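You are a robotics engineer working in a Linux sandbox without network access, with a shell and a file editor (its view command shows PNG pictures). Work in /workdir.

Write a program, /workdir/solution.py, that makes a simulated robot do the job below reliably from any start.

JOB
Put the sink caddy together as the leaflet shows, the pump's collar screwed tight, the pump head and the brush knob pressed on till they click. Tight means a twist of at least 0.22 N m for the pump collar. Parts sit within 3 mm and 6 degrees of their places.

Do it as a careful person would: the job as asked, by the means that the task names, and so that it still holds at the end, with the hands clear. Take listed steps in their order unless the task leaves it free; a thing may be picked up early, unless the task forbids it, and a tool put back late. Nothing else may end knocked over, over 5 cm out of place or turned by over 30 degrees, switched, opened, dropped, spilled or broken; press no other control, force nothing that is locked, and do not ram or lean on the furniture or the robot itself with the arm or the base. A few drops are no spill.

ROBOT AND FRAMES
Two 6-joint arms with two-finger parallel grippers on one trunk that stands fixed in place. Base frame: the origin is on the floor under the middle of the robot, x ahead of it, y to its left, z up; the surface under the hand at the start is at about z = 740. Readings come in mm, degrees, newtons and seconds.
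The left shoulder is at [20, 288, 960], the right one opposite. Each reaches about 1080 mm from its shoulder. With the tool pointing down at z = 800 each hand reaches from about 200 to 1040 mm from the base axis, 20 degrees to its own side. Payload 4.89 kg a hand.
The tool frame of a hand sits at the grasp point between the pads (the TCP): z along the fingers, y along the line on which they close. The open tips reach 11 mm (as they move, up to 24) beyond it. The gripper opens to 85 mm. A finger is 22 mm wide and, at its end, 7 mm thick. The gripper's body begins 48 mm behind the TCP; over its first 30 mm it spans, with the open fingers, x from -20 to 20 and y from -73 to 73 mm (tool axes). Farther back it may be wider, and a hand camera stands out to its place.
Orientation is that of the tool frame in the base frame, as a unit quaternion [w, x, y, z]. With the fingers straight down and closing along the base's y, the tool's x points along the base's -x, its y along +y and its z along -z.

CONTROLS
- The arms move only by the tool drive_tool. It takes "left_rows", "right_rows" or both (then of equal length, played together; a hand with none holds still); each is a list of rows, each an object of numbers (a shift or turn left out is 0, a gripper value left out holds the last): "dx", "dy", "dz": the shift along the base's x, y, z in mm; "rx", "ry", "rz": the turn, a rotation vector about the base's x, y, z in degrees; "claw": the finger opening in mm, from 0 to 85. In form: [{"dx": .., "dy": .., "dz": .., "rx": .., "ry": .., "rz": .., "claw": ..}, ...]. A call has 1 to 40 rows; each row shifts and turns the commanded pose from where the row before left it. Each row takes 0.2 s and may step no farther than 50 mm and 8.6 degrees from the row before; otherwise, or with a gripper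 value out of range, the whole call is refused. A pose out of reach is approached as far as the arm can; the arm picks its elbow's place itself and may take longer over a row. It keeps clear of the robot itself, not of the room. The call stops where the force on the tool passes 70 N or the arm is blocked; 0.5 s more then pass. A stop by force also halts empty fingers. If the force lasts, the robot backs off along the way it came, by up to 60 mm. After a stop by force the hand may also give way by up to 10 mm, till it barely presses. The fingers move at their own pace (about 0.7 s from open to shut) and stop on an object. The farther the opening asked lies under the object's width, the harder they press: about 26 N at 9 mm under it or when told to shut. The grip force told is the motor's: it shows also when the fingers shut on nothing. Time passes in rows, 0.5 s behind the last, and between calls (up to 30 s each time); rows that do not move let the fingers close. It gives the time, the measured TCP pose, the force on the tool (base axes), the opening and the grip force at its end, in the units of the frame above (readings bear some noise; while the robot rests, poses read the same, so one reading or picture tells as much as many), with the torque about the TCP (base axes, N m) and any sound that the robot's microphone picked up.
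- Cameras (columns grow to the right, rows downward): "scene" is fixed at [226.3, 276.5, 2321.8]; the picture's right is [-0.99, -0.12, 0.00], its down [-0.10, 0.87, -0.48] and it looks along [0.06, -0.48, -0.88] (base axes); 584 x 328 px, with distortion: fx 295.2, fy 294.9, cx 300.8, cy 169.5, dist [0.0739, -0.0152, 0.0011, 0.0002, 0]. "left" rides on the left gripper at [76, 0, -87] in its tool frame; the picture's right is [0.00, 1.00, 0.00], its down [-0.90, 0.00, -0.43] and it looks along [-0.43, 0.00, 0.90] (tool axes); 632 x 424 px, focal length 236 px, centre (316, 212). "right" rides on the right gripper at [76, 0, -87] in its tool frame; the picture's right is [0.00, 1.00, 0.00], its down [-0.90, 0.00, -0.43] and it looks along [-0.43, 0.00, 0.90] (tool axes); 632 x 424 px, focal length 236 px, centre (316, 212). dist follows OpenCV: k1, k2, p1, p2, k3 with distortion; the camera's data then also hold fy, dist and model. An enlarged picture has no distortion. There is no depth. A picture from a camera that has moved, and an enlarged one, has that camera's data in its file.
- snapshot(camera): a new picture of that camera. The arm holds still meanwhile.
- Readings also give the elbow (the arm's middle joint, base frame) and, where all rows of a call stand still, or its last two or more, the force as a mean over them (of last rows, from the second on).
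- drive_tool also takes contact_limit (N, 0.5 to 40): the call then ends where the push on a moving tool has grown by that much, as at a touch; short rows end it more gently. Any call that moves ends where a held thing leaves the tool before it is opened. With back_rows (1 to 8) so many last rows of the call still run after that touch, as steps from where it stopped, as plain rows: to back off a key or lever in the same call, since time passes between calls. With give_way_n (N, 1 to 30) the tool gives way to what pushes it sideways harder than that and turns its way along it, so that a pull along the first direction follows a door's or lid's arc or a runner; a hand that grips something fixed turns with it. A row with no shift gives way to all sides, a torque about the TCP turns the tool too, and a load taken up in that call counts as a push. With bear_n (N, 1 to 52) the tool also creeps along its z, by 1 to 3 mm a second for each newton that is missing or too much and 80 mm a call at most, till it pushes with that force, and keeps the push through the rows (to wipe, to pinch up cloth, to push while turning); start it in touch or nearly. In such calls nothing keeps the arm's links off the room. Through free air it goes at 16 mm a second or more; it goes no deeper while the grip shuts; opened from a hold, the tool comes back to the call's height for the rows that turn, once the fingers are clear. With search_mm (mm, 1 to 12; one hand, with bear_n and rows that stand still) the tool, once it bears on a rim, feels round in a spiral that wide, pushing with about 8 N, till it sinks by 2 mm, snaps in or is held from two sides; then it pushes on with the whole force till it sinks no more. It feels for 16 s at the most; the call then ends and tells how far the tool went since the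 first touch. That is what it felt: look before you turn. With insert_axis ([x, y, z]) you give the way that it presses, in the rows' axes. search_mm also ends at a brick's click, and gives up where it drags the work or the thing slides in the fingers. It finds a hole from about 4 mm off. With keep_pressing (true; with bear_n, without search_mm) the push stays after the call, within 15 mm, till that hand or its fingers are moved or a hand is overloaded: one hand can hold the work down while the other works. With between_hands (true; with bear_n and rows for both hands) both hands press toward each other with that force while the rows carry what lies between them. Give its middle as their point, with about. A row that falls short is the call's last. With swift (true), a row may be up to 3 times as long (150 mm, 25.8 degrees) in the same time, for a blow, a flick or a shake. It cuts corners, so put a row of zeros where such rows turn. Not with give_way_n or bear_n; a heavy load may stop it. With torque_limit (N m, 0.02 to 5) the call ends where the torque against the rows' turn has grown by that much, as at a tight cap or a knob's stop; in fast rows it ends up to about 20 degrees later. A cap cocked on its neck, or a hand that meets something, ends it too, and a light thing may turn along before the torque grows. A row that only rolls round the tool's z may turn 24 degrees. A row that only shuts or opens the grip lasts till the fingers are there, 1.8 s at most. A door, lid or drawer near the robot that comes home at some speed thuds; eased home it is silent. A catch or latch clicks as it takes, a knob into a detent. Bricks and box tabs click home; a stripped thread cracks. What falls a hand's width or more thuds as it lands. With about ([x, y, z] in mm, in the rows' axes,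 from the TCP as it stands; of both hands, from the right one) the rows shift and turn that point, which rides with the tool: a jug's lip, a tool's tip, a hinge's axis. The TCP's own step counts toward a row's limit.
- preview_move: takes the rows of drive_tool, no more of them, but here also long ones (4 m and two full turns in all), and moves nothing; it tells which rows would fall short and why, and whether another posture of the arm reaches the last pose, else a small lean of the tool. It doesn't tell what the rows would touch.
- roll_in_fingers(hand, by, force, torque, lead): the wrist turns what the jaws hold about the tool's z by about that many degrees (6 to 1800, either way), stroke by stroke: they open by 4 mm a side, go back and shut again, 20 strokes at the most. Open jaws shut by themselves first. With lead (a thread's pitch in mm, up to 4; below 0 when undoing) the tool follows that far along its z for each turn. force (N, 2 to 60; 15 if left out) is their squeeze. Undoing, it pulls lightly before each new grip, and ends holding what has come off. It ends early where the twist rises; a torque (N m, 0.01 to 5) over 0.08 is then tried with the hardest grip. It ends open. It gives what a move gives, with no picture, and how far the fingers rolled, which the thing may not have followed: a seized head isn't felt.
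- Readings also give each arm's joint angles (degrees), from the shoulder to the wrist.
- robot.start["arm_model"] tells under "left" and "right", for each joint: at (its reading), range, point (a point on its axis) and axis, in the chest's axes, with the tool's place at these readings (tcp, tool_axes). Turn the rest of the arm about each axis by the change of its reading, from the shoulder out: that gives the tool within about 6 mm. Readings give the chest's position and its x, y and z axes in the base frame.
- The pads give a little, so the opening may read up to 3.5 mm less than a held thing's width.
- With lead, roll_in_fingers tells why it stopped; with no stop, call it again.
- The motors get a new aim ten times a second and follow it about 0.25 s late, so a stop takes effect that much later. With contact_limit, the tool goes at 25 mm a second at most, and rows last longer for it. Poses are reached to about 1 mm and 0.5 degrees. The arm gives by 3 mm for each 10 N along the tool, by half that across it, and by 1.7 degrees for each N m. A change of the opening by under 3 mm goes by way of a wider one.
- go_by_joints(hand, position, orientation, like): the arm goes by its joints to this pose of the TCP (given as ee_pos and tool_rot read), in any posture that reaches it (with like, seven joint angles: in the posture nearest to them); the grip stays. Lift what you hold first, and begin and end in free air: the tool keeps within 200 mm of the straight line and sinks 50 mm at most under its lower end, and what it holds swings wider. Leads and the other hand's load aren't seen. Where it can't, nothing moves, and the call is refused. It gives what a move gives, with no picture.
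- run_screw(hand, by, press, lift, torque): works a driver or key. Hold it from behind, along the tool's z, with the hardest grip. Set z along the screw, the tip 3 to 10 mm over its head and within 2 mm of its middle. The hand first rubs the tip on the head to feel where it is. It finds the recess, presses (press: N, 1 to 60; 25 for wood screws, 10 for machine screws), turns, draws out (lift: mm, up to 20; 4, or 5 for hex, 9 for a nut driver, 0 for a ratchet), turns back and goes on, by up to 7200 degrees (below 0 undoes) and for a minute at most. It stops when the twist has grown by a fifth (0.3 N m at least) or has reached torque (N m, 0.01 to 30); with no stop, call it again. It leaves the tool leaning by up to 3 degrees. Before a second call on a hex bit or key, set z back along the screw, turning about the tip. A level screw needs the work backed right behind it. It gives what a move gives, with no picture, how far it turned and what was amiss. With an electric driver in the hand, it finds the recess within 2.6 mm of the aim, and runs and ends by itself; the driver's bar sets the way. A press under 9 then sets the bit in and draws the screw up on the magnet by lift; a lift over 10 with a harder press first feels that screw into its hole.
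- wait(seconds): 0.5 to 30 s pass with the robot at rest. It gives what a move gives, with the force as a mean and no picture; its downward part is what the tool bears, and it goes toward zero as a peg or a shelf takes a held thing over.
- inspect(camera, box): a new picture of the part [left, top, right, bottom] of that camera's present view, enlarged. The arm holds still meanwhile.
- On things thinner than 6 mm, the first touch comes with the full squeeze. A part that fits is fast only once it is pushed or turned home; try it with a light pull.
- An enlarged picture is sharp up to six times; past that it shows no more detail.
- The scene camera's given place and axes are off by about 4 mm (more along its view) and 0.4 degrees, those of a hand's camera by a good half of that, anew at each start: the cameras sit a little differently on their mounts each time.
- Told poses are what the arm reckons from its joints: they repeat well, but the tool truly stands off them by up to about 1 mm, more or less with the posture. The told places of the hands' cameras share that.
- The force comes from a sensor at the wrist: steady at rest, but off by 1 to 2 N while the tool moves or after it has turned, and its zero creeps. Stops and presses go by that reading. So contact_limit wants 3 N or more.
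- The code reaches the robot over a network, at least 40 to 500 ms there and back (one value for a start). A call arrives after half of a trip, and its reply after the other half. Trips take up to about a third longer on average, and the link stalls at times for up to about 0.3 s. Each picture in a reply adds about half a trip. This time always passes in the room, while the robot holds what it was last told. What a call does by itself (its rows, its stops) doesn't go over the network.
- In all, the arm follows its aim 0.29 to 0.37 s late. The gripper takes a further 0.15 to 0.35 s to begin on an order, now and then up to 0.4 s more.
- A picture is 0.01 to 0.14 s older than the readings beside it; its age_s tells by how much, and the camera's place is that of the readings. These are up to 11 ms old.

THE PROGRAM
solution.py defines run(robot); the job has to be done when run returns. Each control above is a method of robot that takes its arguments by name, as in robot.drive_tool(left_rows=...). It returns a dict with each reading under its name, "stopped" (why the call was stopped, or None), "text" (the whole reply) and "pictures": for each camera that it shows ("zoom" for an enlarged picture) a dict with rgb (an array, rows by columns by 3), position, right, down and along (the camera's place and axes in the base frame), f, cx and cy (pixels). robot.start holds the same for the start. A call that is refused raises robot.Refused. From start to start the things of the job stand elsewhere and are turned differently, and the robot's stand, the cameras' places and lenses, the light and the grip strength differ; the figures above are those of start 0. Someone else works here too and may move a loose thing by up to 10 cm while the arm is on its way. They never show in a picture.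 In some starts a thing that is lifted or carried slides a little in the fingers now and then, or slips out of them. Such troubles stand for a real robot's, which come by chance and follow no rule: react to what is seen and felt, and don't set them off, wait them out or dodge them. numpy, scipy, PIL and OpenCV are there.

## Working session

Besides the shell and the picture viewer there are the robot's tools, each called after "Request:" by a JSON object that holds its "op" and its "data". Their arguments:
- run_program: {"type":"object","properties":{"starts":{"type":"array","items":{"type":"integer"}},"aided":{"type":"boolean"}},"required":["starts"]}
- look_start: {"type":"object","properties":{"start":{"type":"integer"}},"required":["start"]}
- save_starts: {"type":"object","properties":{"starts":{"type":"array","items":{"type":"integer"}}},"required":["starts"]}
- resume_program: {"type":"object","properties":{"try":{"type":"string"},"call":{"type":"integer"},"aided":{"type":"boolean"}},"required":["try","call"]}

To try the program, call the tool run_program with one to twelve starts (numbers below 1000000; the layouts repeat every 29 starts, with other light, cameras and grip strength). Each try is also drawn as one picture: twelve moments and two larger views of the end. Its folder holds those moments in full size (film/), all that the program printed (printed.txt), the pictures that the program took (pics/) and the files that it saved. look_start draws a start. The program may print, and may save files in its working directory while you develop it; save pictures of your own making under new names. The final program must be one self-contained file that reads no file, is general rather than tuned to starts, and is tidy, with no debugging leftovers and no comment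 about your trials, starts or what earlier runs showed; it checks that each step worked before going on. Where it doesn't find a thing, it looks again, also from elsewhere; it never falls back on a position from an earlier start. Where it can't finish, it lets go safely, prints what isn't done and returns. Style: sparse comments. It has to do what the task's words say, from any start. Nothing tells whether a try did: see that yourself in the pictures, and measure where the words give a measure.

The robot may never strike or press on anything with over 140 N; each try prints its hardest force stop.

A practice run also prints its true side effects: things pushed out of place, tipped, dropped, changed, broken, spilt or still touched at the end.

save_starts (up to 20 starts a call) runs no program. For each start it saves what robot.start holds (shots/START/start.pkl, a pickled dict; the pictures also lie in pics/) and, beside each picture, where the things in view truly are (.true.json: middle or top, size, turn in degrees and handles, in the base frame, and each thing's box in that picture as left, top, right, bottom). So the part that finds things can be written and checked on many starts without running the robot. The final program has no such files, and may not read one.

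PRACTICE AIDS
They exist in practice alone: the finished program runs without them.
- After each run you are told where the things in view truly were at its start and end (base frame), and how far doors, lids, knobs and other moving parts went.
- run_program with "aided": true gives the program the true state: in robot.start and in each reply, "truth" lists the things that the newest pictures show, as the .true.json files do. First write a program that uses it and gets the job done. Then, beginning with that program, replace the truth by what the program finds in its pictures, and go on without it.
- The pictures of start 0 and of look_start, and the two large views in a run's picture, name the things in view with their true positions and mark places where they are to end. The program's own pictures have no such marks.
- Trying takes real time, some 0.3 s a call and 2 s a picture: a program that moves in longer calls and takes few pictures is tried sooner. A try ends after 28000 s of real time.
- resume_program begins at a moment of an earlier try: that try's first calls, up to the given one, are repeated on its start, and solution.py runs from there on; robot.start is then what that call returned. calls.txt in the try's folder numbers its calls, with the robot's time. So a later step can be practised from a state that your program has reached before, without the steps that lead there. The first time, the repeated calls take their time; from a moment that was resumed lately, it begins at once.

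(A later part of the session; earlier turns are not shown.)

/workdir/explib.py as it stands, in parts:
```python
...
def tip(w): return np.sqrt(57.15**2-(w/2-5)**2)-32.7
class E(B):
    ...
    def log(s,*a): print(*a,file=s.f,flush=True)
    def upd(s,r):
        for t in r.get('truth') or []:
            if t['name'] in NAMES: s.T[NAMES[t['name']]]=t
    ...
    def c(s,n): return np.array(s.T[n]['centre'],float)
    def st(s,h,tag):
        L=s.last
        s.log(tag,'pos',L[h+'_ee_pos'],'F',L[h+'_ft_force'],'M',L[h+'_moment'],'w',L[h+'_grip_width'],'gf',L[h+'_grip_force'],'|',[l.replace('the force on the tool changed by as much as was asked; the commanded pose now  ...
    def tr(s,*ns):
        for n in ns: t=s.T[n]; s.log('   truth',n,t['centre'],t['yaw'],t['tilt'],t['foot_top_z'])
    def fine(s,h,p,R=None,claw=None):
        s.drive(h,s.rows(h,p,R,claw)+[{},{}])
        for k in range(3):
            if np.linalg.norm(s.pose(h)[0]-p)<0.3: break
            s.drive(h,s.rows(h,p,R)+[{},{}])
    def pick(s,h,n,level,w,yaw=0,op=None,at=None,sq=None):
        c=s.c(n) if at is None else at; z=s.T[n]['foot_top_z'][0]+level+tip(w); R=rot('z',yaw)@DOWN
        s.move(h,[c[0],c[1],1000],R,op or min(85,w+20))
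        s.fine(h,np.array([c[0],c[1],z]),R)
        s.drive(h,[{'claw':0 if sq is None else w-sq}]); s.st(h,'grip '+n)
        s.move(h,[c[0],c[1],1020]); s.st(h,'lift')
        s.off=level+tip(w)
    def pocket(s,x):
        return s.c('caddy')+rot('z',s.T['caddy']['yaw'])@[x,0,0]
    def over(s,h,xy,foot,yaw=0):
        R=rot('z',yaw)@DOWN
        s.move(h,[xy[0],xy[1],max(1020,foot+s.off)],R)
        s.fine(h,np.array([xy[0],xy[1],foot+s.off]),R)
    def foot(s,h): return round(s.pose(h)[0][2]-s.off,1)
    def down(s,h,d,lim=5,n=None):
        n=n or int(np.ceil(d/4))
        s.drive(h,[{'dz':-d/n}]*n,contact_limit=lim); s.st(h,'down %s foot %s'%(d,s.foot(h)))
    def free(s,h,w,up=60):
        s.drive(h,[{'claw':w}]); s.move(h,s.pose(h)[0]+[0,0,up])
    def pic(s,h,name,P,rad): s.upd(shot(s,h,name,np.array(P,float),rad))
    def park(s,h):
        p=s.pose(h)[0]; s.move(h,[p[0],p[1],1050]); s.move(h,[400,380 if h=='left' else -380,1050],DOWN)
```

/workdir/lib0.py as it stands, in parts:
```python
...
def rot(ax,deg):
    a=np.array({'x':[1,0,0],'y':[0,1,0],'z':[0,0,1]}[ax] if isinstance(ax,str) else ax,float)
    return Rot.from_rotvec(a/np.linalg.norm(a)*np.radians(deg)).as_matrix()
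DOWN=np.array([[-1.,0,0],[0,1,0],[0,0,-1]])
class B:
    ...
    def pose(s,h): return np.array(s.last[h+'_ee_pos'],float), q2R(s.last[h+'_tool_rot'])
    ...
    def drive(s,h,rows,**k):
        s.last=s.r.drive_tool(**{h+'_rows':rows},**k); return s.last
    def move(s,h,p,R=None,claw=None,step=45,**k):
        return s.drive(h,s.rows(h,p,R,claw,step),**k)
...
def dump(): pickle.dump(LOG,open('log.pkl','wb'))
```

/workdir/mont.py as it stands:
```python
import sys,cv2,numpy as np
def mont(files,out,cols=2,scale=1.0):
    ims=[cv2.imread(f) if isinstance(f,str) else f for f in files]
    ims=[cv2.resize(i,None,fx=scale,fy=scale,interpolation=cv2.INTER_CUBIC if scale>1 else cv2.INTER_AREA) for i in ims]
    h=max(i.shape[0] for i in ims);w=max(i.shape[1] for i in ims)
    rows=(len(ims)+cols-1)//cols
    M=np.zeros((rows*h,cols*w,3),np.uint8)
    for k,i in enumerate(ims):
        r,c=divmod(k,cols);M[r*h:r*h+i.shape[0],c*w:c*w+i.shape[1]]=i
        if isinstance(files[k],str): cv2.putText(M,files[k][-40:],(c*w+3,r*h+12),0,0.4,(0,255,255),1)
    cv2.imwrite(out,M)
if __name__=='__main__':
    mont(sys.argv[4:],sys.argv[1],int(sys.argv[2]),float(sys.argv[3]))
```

```bash
cd /workdir; d=$(ls -d runs/* | tail -1); cut -c1-220 $d/log.txt; tail -n 1 $d/calls.txt; ls runs/00[345]*
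```

```text
down 12 foot 917.4 pos [753.2, -88.2, 941.6] F [0.1, -0.4, 2.5] M [0.11, 0.02, -0.01] w 0.0 gf 17.2 | ["stopped in row 3 (left hand): 's line, as far along as the tool got"]
press 917.1 [0.1, 0.6, 6.0] [] [([895.0, 917.0], -29.0), ([855.0, 905.0], 118.0)]
press 916.6 [0.0, 0.7, 11.5] [] [([894.0, 917.0], -29.0), ([855.0, 905.0], 118.0)]
press 916.6 [-0.4, 1.0, 16.7] [] [([894.0, 916.0], -29.0), ([855.0, 905.0], 118.0)]
press 916.5 [0.1, 1.0, 20.1] [] [([894.0, 916.0], -29.0), ([855.0, 905.0], 118.0)]
press 916.3 [-0.3, 0.9, 25.7] [] [([894.0, 916.0], -29.0), ([855.0, 905.0], 118.0)]
press 916.0 [0.2, 1.8, 30.5] [] [([893.0, 916.0], -29.0), ([854.0, 905.0], 118.0)]
press 915.8 [0.0, 0.7, 35.2] [] [([893.0, 916.0], -29.0), ([854.0, 905.0], 118.0)]
press 915.6 [0.2, 0.4, 39.1] [] [([893.0, 915.0], -29.0), ([854.0, 904.0], 118.0)]
press 915.0 [1.1, 0.5, 43.3] [] [([893.0, 915.0], -29.0), ([853.0, 904.0], 118.0)]
press 914.6 [1.0, 1.6, 47.0] [] [([892.0, 915.0], -29.0), ([853.0, 904.0], 118.0)]
press 914.2 [1.2, 1.4, 50.8] [] [([892.0, 914.0], -29.0), ([853.0, 904.0], 118.0)]
press 913.6 [0.9, 1.5, 55.6] [] [([891.0, 914.0], -29.0), ([853.0, 904.0], 118.0)]
   truth head [747.0, -100.0, 906.0] -29.0 1 [895.0, 918.0]
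   truth piston [753.0, -88.0, 881.0] 118.0 0 [856.0, 906.0]
   truth collar [754.0, -88.0, 859.0] 79.0 0 [845.0, 874.0]
212 399.8 s inspect
runs/003_start1:
pics

runs/004_start0:
calls.txt
film
film.png
pics
printed.txt
solution.py

runs/005_start0:
calls.txt
film
film.png
full.png
leaf00.png
leaf01.png
leaf02.png
leaf03.png
leaf10.png
leaf11.png
leaf12.png
leaf13.png
leaf20.png
leaf21.png
leaf22.png
leaf23.png
pics
printed.txt
solution.py
```

```bash
cd /workdir; cat >> explib.py <<'E'
    def press(s,h,o,ns,lim=20,d=1):
      for k in range(24):
        s.drive(h,[{'dz':-d},{},{}]); s.upd(s.r.snapshot(camera=o)); s.log('press',s.foot(h),s.last[h+'_ft_force'],[l for l in s.last['text'].split('\n') if 'heard' in l],[k for k in s.last if not k.startswith(('left','right','chest'))] if 'heard' in s.last['text'] else '',[(s.T[n]['foot_top_z'],s.T[n]['yaw']) for n in ns])
        if s.last[h+'_ft_force'][2]>lim: break
E
cat > e3.py <<'E'
def run(robot):
    e=E(robot); L,R='left','right'
    cy=-26; top=906; b=np.array([753.3,-88.3,0]); e.off=3+tip(26)
    e.upd(robot.snapshot(camera=R)); e.tr('head','piston')
    e.press(L,R,('head','piston'))
    e.move(L,e.pose(L)[0]+[0,0,12],step=2); e.st(L,'pull %s'%e.foot(L)); e.upd(robot.snapshot(camera=R)); e.tr('head','piston','bottle')
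    e.free(L,50); e.pic(R,'head',[*b[:2],top],35); e.tr('head','piston','collar')
E
cat lib0.py explib.py e3.py > solution.py; python3 mont.py view/a.png 2 1 runs/005_start0/leaf1[0123].png
```

```text
(no output)
```

Request:
{"op": "resume_program", "data": {"try": "020_start34", "call": 140, "aided": true}}

```text
start 34: the program ran to its end; ended at 376 s after 51 calls; force stops 0; side effects: none; picture: runs/022_start34/film.png
truly, at the start (base frame, mm): sink caddy middle [828.0, -124.0, 756.0], turned -26.0 degrees; drain grid middle [634.0, -312.0, 756.0], turned -70.0 degrees; sponge fin middle [743.0, 101.0, 799.0], turned -126.0 degrees; brush cup middle [901.0, -290.0, 758.0], turned 85.0 degrees; brush head middle [648.0, -175.0, 769.0], turned -91.0 degrees; soap bottle middle [636.0, 277.0, 794.0], turned 92.0 degrees; neck seal middle [715.0, 277.0, 744.0], turned 121.0 degrees; pump barrel middle [799.0, 61.0, 814.0], turned -126.0 degrees; pump spring middle [705.0, 216.0, 757.0], turned -70.0 degrees; pump piston middle [737.0, 218.0, 765.0], turned 121.0 degrees; brush knob middle [755.0, -256.0, 763.0], turned -57.0 degrees; pump collar middle [733.0, 401.0, 754.0], turned -30.0 degrees; pump head middle [662.0, 4.0, 751.0], turned 98.0 degrees; parts rack middle [789.0, 99.0, 770.0], turned -126.0 degrees
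truly, at the end (base frame, mm): sink caddy middle [828.0, -124.0, 756.0], turned -26.0 degrees; drain grid middle [634.0, -312.0, 756.0], turned -70.0 degrees; sponge fin middle [743.0, 101.0, 799.0], turned -126.0 degrees; brush cup middle [901.0, -290.0, 758.0], turned 85.0 degrees; brush head middle [648.0, -175.0, 769.0], turned -91.0 degrees; soap bottle middle [754.0, -88.0, 805.0], turned 65.0 degrees; pump piston middle [753.0, -89.0, 881.0], turned 119.0 degrees; brush knob middle [755.0, -256.0, 763.0], turned -57.0 degrees; pump collar middle [754.0, -88.0, 859.0], turned 79.0 degrees; pump head middle [744.0, -101.0, 905.0], turned -34.0 degrees; parts rack middle [789.0, 99.0, 770.0], turned -126.0 degrees; leaflet middle [1074.0, -36.0, 873.0], turned -91.0 degrees
```

```bash
cd /workdir; d=$(ls -d runs/* | tail -1); cut -c1-220 $d/log.txt; tail -n 1 $d/calls.txt
```

```text
   truth head [746.0, -99.0, 920.0] -33.0 1 [909.0, 931.0]
   truth piston [753.0, -88.0, 881.0] 120.0 0 [856.0, 906.0]
press 908.3 [-13.3, -3.1, 7.8] []  [([907.0, 930.0], -33.0), ([856.0, 906.0], 120.0)]
press 907.3 [-13.8, -2.5, 8.2] []  [([906.0, 929.0], -33.0), ([856.0, 906.0], 120.0)]
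press 906.1 [-13.8, -2.4, 8.2] []  [([905.0, 928.0], -33.0), ([856.0, 906.0], 120.0)]
press 905.5 [-13.4, -2.1, 8.3] []  [([905.0, 927.0], -33.0), ([856.0, 906.0], 120.0)]
press 904.7 [-13.9, -2.1, 9.2] []  [([904.0, 927.0], -33.0), ([856.0, 906.0], 120.0)]
press 904.2 [-14.1, -2.0, 9.6] []  [([903.0, 926.0], -33.0), ([855.0, 906.0], 120.0)]
press 903.7 [-13.9, -2.5, 10.2] []  [([903.0, 926.0], -33.0), ([855.0, 905.0], 120.0)]
press 902.9 [-13.3, -2.3, 10.7] []  [([902.0, 925.0], -33.0), ([855.0, 905.0], 120.0)]
press 902.1 [-13.5, -2.9, 11.9] []  [([901.0, 924.0], -33.0), ([855.0, 905.0], 119.0)]
press 901.4 [-13.4, -2.5, 11.9] []  [([901.0, 923.0], -33.0), ([855.0, 905.0], 119.0)]
press 900.9 [-13.8, -2.4, 13.0] []  [([900.0, 923.0], -33.0), ([855.0, 905.0], 119.0)]
press 900.6 [-13.6, -2.6, 13.3] []  [([900.0, 923.0], -33.0), ([855.0, 905.0], 119.0)]
press 900.1 [-13.7, -3.1, 15.0] []  [([899.0, 922.0], -33.0), ([855.0, 905.0], 119.0)]
press 899.9 [-13.5, -3.2, 16.2] []  [([899.0, 922.0], -33.0), ([855.0, 905.0], 119.0)]
press 899.6 [-13.5, -3.1, 16.7] []  [([899.0, 922.0], -33.0), ([855.0, 905.0], 119.0)]
press 898.9 [-13.1, -3.0, 18.0] []  [([898.0, 921.0], -33.0), ([855.0, 905.0], 119.0)]
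press 898.7 [-13.7, -2.6, 18.2] []  [([898.0, 921.0], -33.0), ([855.0, 905.0], 119.0)]
press 895.9 [-13.4, -2.9, 15.3] ['heard: snap'] ['stopped', 'text', 'time_s', 'heard', 'truth', 'pictures'] [([895.0, 918.0], -33.0), ([855.0, 905.0], 119.0)]
press 895.1 [-13.4, -2.8, 16.2] []  [([894.0, 917.0], -33.0), ([855.0, 905.0], 119.0)]
press 894.9 [-14.0, -2.2, 17.9] []  [([894.0, 917.0], -33.0), ([855.0, 905.0], 119.0)]
press 894.8 [-13.9, -2.5, 19.4] []  [([894.0, 917.0], -33.0), ([855.0, 905.0], 119.0)]
press 894.2 [-14.1, -2.5, 20.5] []  [([894.0, 917.0], -33.0), ([855.0, 905.0], 119.0)]
pull 899.3 pos [753.0, -88.3, 926.2] F [-13.5, -2.6, 6.4] M [0.25, -1.62, 0.25] w 25.7 gf 26.6 | []
   truth head [746.0, -99.0, 910.0] -33.0 1 [898.0, 921.0]
   truth piston [753.0, -88.0, 884.0] 119.0 0 [859.0, 909.0]
   truth bottle [754.0, -88.0, 807.0] 66.0 0 [753.0, 861.0]
   truth head [744.0, -101.0, 905.0] -34.0 4 [893.0, 918.0]
   truth piston [753.0, -89.0, 881.0] 119.0 3 [856.0, 906.0]
   truth collar [754.0, -88.0, 859.0] 79.0 0 [845.0, 874.0]
191 375.8 s inspect
```

View /workdir/view/a.png

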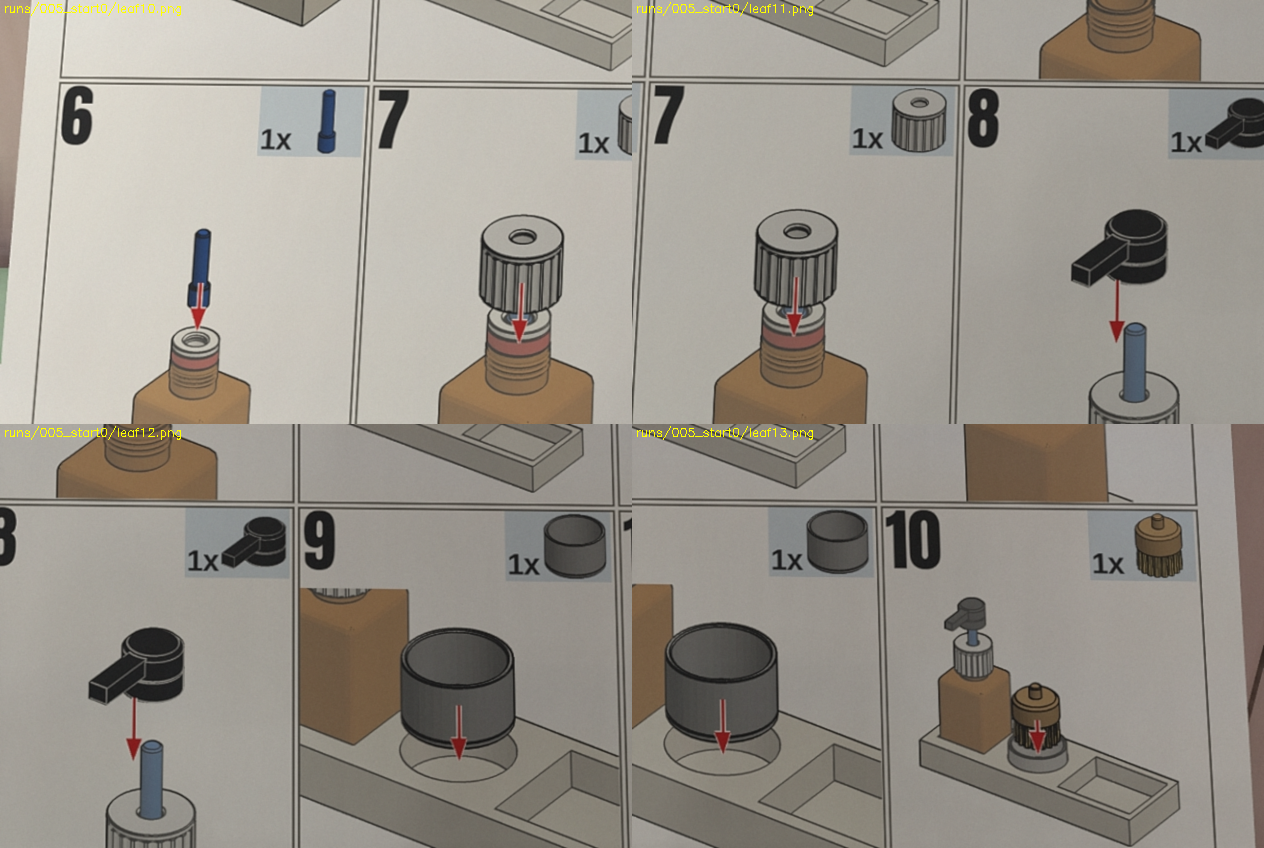

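```bash
cd /workdir; cat > e3.py <<'E'
def run(robot):
    e=E(robot); L,R='left','right'
    cy=-26
    def pk_(h,n,at,*a,**k):
        e.move(h,[*at,1010],rot('z',k['yaw'])@DOWN,85); e.upd(robot.snapshot(camera=h))
        e.pick(h,n,*a,**k)
        assert e.last[h+'_grip_width']>3,n
    def sides(h):
      p0=e.pose(h)[0]+[0,0,3]; e.fine(h,p0); o=[]
      for ax in (0,1):
        for sg in (1,-1):
          d=rot('z',cy)[:,ax]*sg
          e.drive(h,[{'dx':d[0]*.3,'dy':d[1]*.3}]*20,contact_limit=3); o.append(round((e.pose(h)[0]-p0)@d,1)); e.fine(h,p0)
      e.log('sides',o); e.down(h,5)
    e.move(L,[700,0,1050]); e.move(L,[680,130,960],rot('z',-55)@rot('y',-40)@DOWN); e.move(R,[700,-300,1020],DOWN)
    p=e.pocket(-12)
    pk_(R,'cup',(850,-290),23,56,yaw=20)
    e.over(R,p,776,140); e.down(R,40); e.pic(L,'cup',p+[0,0,80],120); sides(R); e.free(R,70,80); e.pic(R,'cup',p,60); e.tr('cup')
    e.move(R,[*p[:2],1020])
    pk_(R,'brush',(650,-220),36,45,yaw=90)
    e.over(R,p,792,140); e.down(R,50); e.pic(L,'brush',p+[0,0,50],50); sides(R); e.free(R,60,80); e.pic(R,'brush',p+[0,0,50],40); e.tr('brush')
    e.move(R,[*p[:2],1020]); b=e.c('brush'); top=e.T['brush']['foot_top_z'][1]
    pk_(R,'knob',(750,-256),18,35,yaw=90)
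    e.over(R,b,top+3,140); e.down(R,20,3); e.pic(L,'knob',p+[0,0,70],50); e.press(R,R,('knob','brush'),22,2); e.free(R,60,80); e.pic(L,'knob',p+[0,0,70],50); e.pic(R,'knob',p+[0,0,70],40); e.tr('knob','brush')
    e.move(R,[*p[:2],1020]); p=e.pocket(73.1)
    pk_(R,'grid',(630,-312),12,16,yaw=20)
    e.over(R,p,776,cy+90); e.down(R,40); e.pic(L,'grid',p+[0,0,50],100); sides(R); e.free(R,30,80); e.pic(R,'grid',p,60); e.tr('grid')
    e.move(R,[*p[:2],1020]); e.park(L); e.move(R,[750,0,1020]); g=e.c('grid')
    pk_(R,'fin',(743,80),50,6,yaw=-36)
    e.over(R,g,e.T['grid']['foot_top_z'][1]+4,cy+90); e.pic(R,'fin',p+[0,0,40],60); e.down(R,40); sides(R); e.free(R,30,80); e.pic(R,'fin',p+[0,0,40],60); e.tr('fin','grid')
    dump()
E
cat lib0.py explib.py e3.py > solution.py
```

```text
(no output)
```

Request:
{"op": "resume_program", "data": {"try": "021_start34", "call": 212, "aided": true}}

```text
start 34: the program ran to its end; ended at 713 s after 215 calls; force stops 0; side effects: none; picture: runs/023_start34/film.png
truly, at the start (base frame, mm): sink caddy middle [828.0, -124.0, 756.0], turned -26.0 degrees; drain grid middle [634.0, -312.0, 756.0], turned -70.0 degrees; sponge fin middle [743.0, 101.0, 799.0], turned -126.0 degrees; brush cup middle [901.0, -290.0, 758.0], turned 85.0 degrees; brush head middle [648.0, -175.0, 769.0], turned -91.0 degrees; soap bottle middle [636.0, 277.0, 794.0], turned 92.0 degrees; neck seal middle [715.0, 277.0, 744.0], turned 121.0 degrees; pump barrel middle [799.0, 61.0, 814.0], turned -126.0 degrees; pump spring middle [705.0, 216.0, 757.0], turned -70.0 degrees; pump piston middle [737.0, 218.0, 765.0], turned 121.0 degrees; brush knob middle [755.0, -256.0, 763.0], turned -57.0 degrees; pump collar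 middle [733.0, 401.0, 754.0], turned -30.0 degrees; pump head middle [662.0, 4.0, 751.0], turned 98.0 degrees; parts rack middle [789.0, 99.0, 770.0], turned -126.0 degrees
truly, at the end (base frame, mm): sink caddy middle [828.0, -124.0, 756.0], turned -26.0 degrees; drain grid middle [894.0, -156.0, 767.0], turned -26.0 degrees; sponge fin middle [895.0, -154.0, 791.0], turned -26.0 degrees; brush cup middle [818.0, -120.0, 769.0], turned -152.0 degrees; brush head middle [818.0, -119.0, 784.0], turned -42.0 degrees; soap bottle middle [754.0, -88.0, 805.0], turned 65.0 degrees; pump piston middle [753.0, -88.0, 881.0], turned 119.0 degrees; brush knob middle [818.0, -119.0, 824.0], turned -8.0 degrees; pump collar middle [754.0, -88.0, 859.0], turned 79.0 degrees; pump head middle [747.0, -100.0, 906.0], turned -28.0 degrees; leaflet middle [1074.0, -36.0, 873.0], turned -91.0 degrees; parts rack middle [789.0, 99.0, 770.0], turned -126.0 degrees; cracked seal middle [700.0, 470.0, 745.0], turned -90.0 degrees
```

```bash
cd /workdir; d=$(ls -d runs/* | tail -1); cut -c1-150 $d/log.txt | grep -v ^lift; tail -n 1 $d/calls.txt; python3 mont.py view/a.png 4 0.6 $d/[0-9]*.png
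```

```text
grip cup pos [901.1, -289.9, 783.2] F [1.0, 1.3, 3.0] M [-0.2, 0.14, 0.02] w 56.1 gf 26.5 | []
down 40 foot 751.5 pos [817.7, -118.6, 794.1] F [0.4, 0.2, -0.5] M [-0.02, 0.01, 0.02] w 56.1 gf 26.3 | ["stopped in row 8 (right hand): 's line, as f
sides [np.float64(0.5), np.float64(1.4), np.float64(0.7), np.float64(1.4)]
down 5 foot 751.3 pos [817.3, -118.5, 793.9] F [-1.4, 0.2, 3.8] M [-0.12, -0.02, -0.01] w 56.1 gf 26.6 | []
   truth cup [817.0, -118.0, 769.0] -156.0 0 [751.0, 787.0]
grip brush pos [647.7, -174.8, 797.7] F [-0.5, -1.8, 0.2] M [0.25, -0.06, 0.01] w 45.0 gf 26.8 | []
down 50 foot 755.1 pos [817.6, -119.4, 812.8] F [0.0, 0.9, 1.5] M [-0.11, -0.01, 0.03] w 45.0 gf 26.3 | ["stopped in row 12 (right hand): 's line, as 
sides [np.float64(3.4), np.float64(4.9), np.float64(4.6), np.float64(3.6)]
down 5 foot 754.9 pos [816.9, -119.1, 812.6] F [-0.4, -0.4, 0.7] M [0.06, -0.03, 0.01] w 45.0 gf 26.7 | ["stopped in row 2 (right hand): 's line, as f
   truth brush [817.0, -119.0, 784.0] -42.0 0 [755.0, 813.0]
grip knob pos [754.9, -255.1, 781.2] F [-1.6, -0.9, -1.2] M [0.14, -0.23, -0.01] w 35.6 gf 26.9 | []
down 20 foot 801.3 pos [817.0, -118.7, 842.4] F [0.2, 0.1, 0.2] M [-0.06, 0.01, 0.01] w 35.6 gf 26.5 | ['heard: snap', "stopped in row 5 (right hand):
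press 801.2 [0.0, 0.6, 1.7] []  [([801.0, 847.0], -8.0), ([755.0, 813.0], -42.0)]
press 801.1 [-0.4, 0.1, 6.3] []  [([801.0, 847.0], -8.0), ([755.0, 813.0], -42.0)]
press 801.0 [-0.8, 0.0, 10.2] []  [([801.0, 847.0], -8.0), ([755.0, 813.0], -42.0)]
press 800.9 [0.2, 0.0, 13.4] []  [([801.0, 847.0], -8.0), ([755.0, 813.0], -42.0)]
press 800.8 [0.0, -0.6, 17.1] []  [([801.0, 847.0], -8.0), ([755.0, 813.0], -42.0)]
press 800.8 [-0.4, 1.7, 20.4] []  [([801.0, 847.0], -8.0), ([755.0, 813.0], -42.0)]
press 800.5 [-0.7, 0.3, 22.1] []  [([801.0, 847.0], -8.0), ([754.0, 813.0], -42.0)]
   truth knob [818.0, -119.0, 824.0] -8.0 0 [801.0, 847.0]
   truth brush [818.0, -119.0, 784.0] -42.0 0 [755.0, 813.0]
grip grid pos [633.9, -311.6, 776.1] F [-1.4, -1.8, -2.0] M [0.33, -0.22, 0.0] w 16.1 gf 27.1 | []
down 40 foot 750.8 pos [893.2, -156.1, 787.2] F [-0.1, 0.2, 0.9] M [-0.08, 0.0, 0.0] w 16.1 gf 26.6 | ["stopped in row 9 (right hand): 's line, as far
sides [np.float64(1.4), np.float64(0.4), np.float64(1.2), np.float64(0.8)]
down 5 foot 750.7 pos [893.1, -156.8, 787.1] F [0.4, 0.5, 3.6] M [-0.16, 0.16, -0.02] w 16.1 gf 26.4 | []
   truth grid [893.0, -156.0, 767.0] -26.0 0 [751.0, 783.0]
grip fin pos [743.6, 101.1, 836.5] F [-1.8, -2.2, -2.4] M [0.38, -0.25, -0.02] w 5.9 gf 25.7 | []
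down 40 foot 761.1 pos [894.1, -155.5, 835.5] F [0.4, -0.8, 0.9] M [0.11, 0.06, 0.02] w 5.9 gf 26.0 | ["stopped in row 9 (right hand): 's line, as far
sides [np.float64(2.0), np.float64(2.4), np.float64(2.7), np.float64(4.2)]
down 5 foot 760.7 pos [894.4, -155.0, 835.1] F [0.0, 0.0, 1.4] M [0.04, -0.12, -0.01] w 5.9 gf 25.5 | []
   truth fin [895.0, -154.0, 791.0] -26.0 0 [754.0, 829.0]
   truth grid [894.0, -156.0, 767.0] -26.0 0 [751.0, 783.0]
427 712.8 s inspect
```

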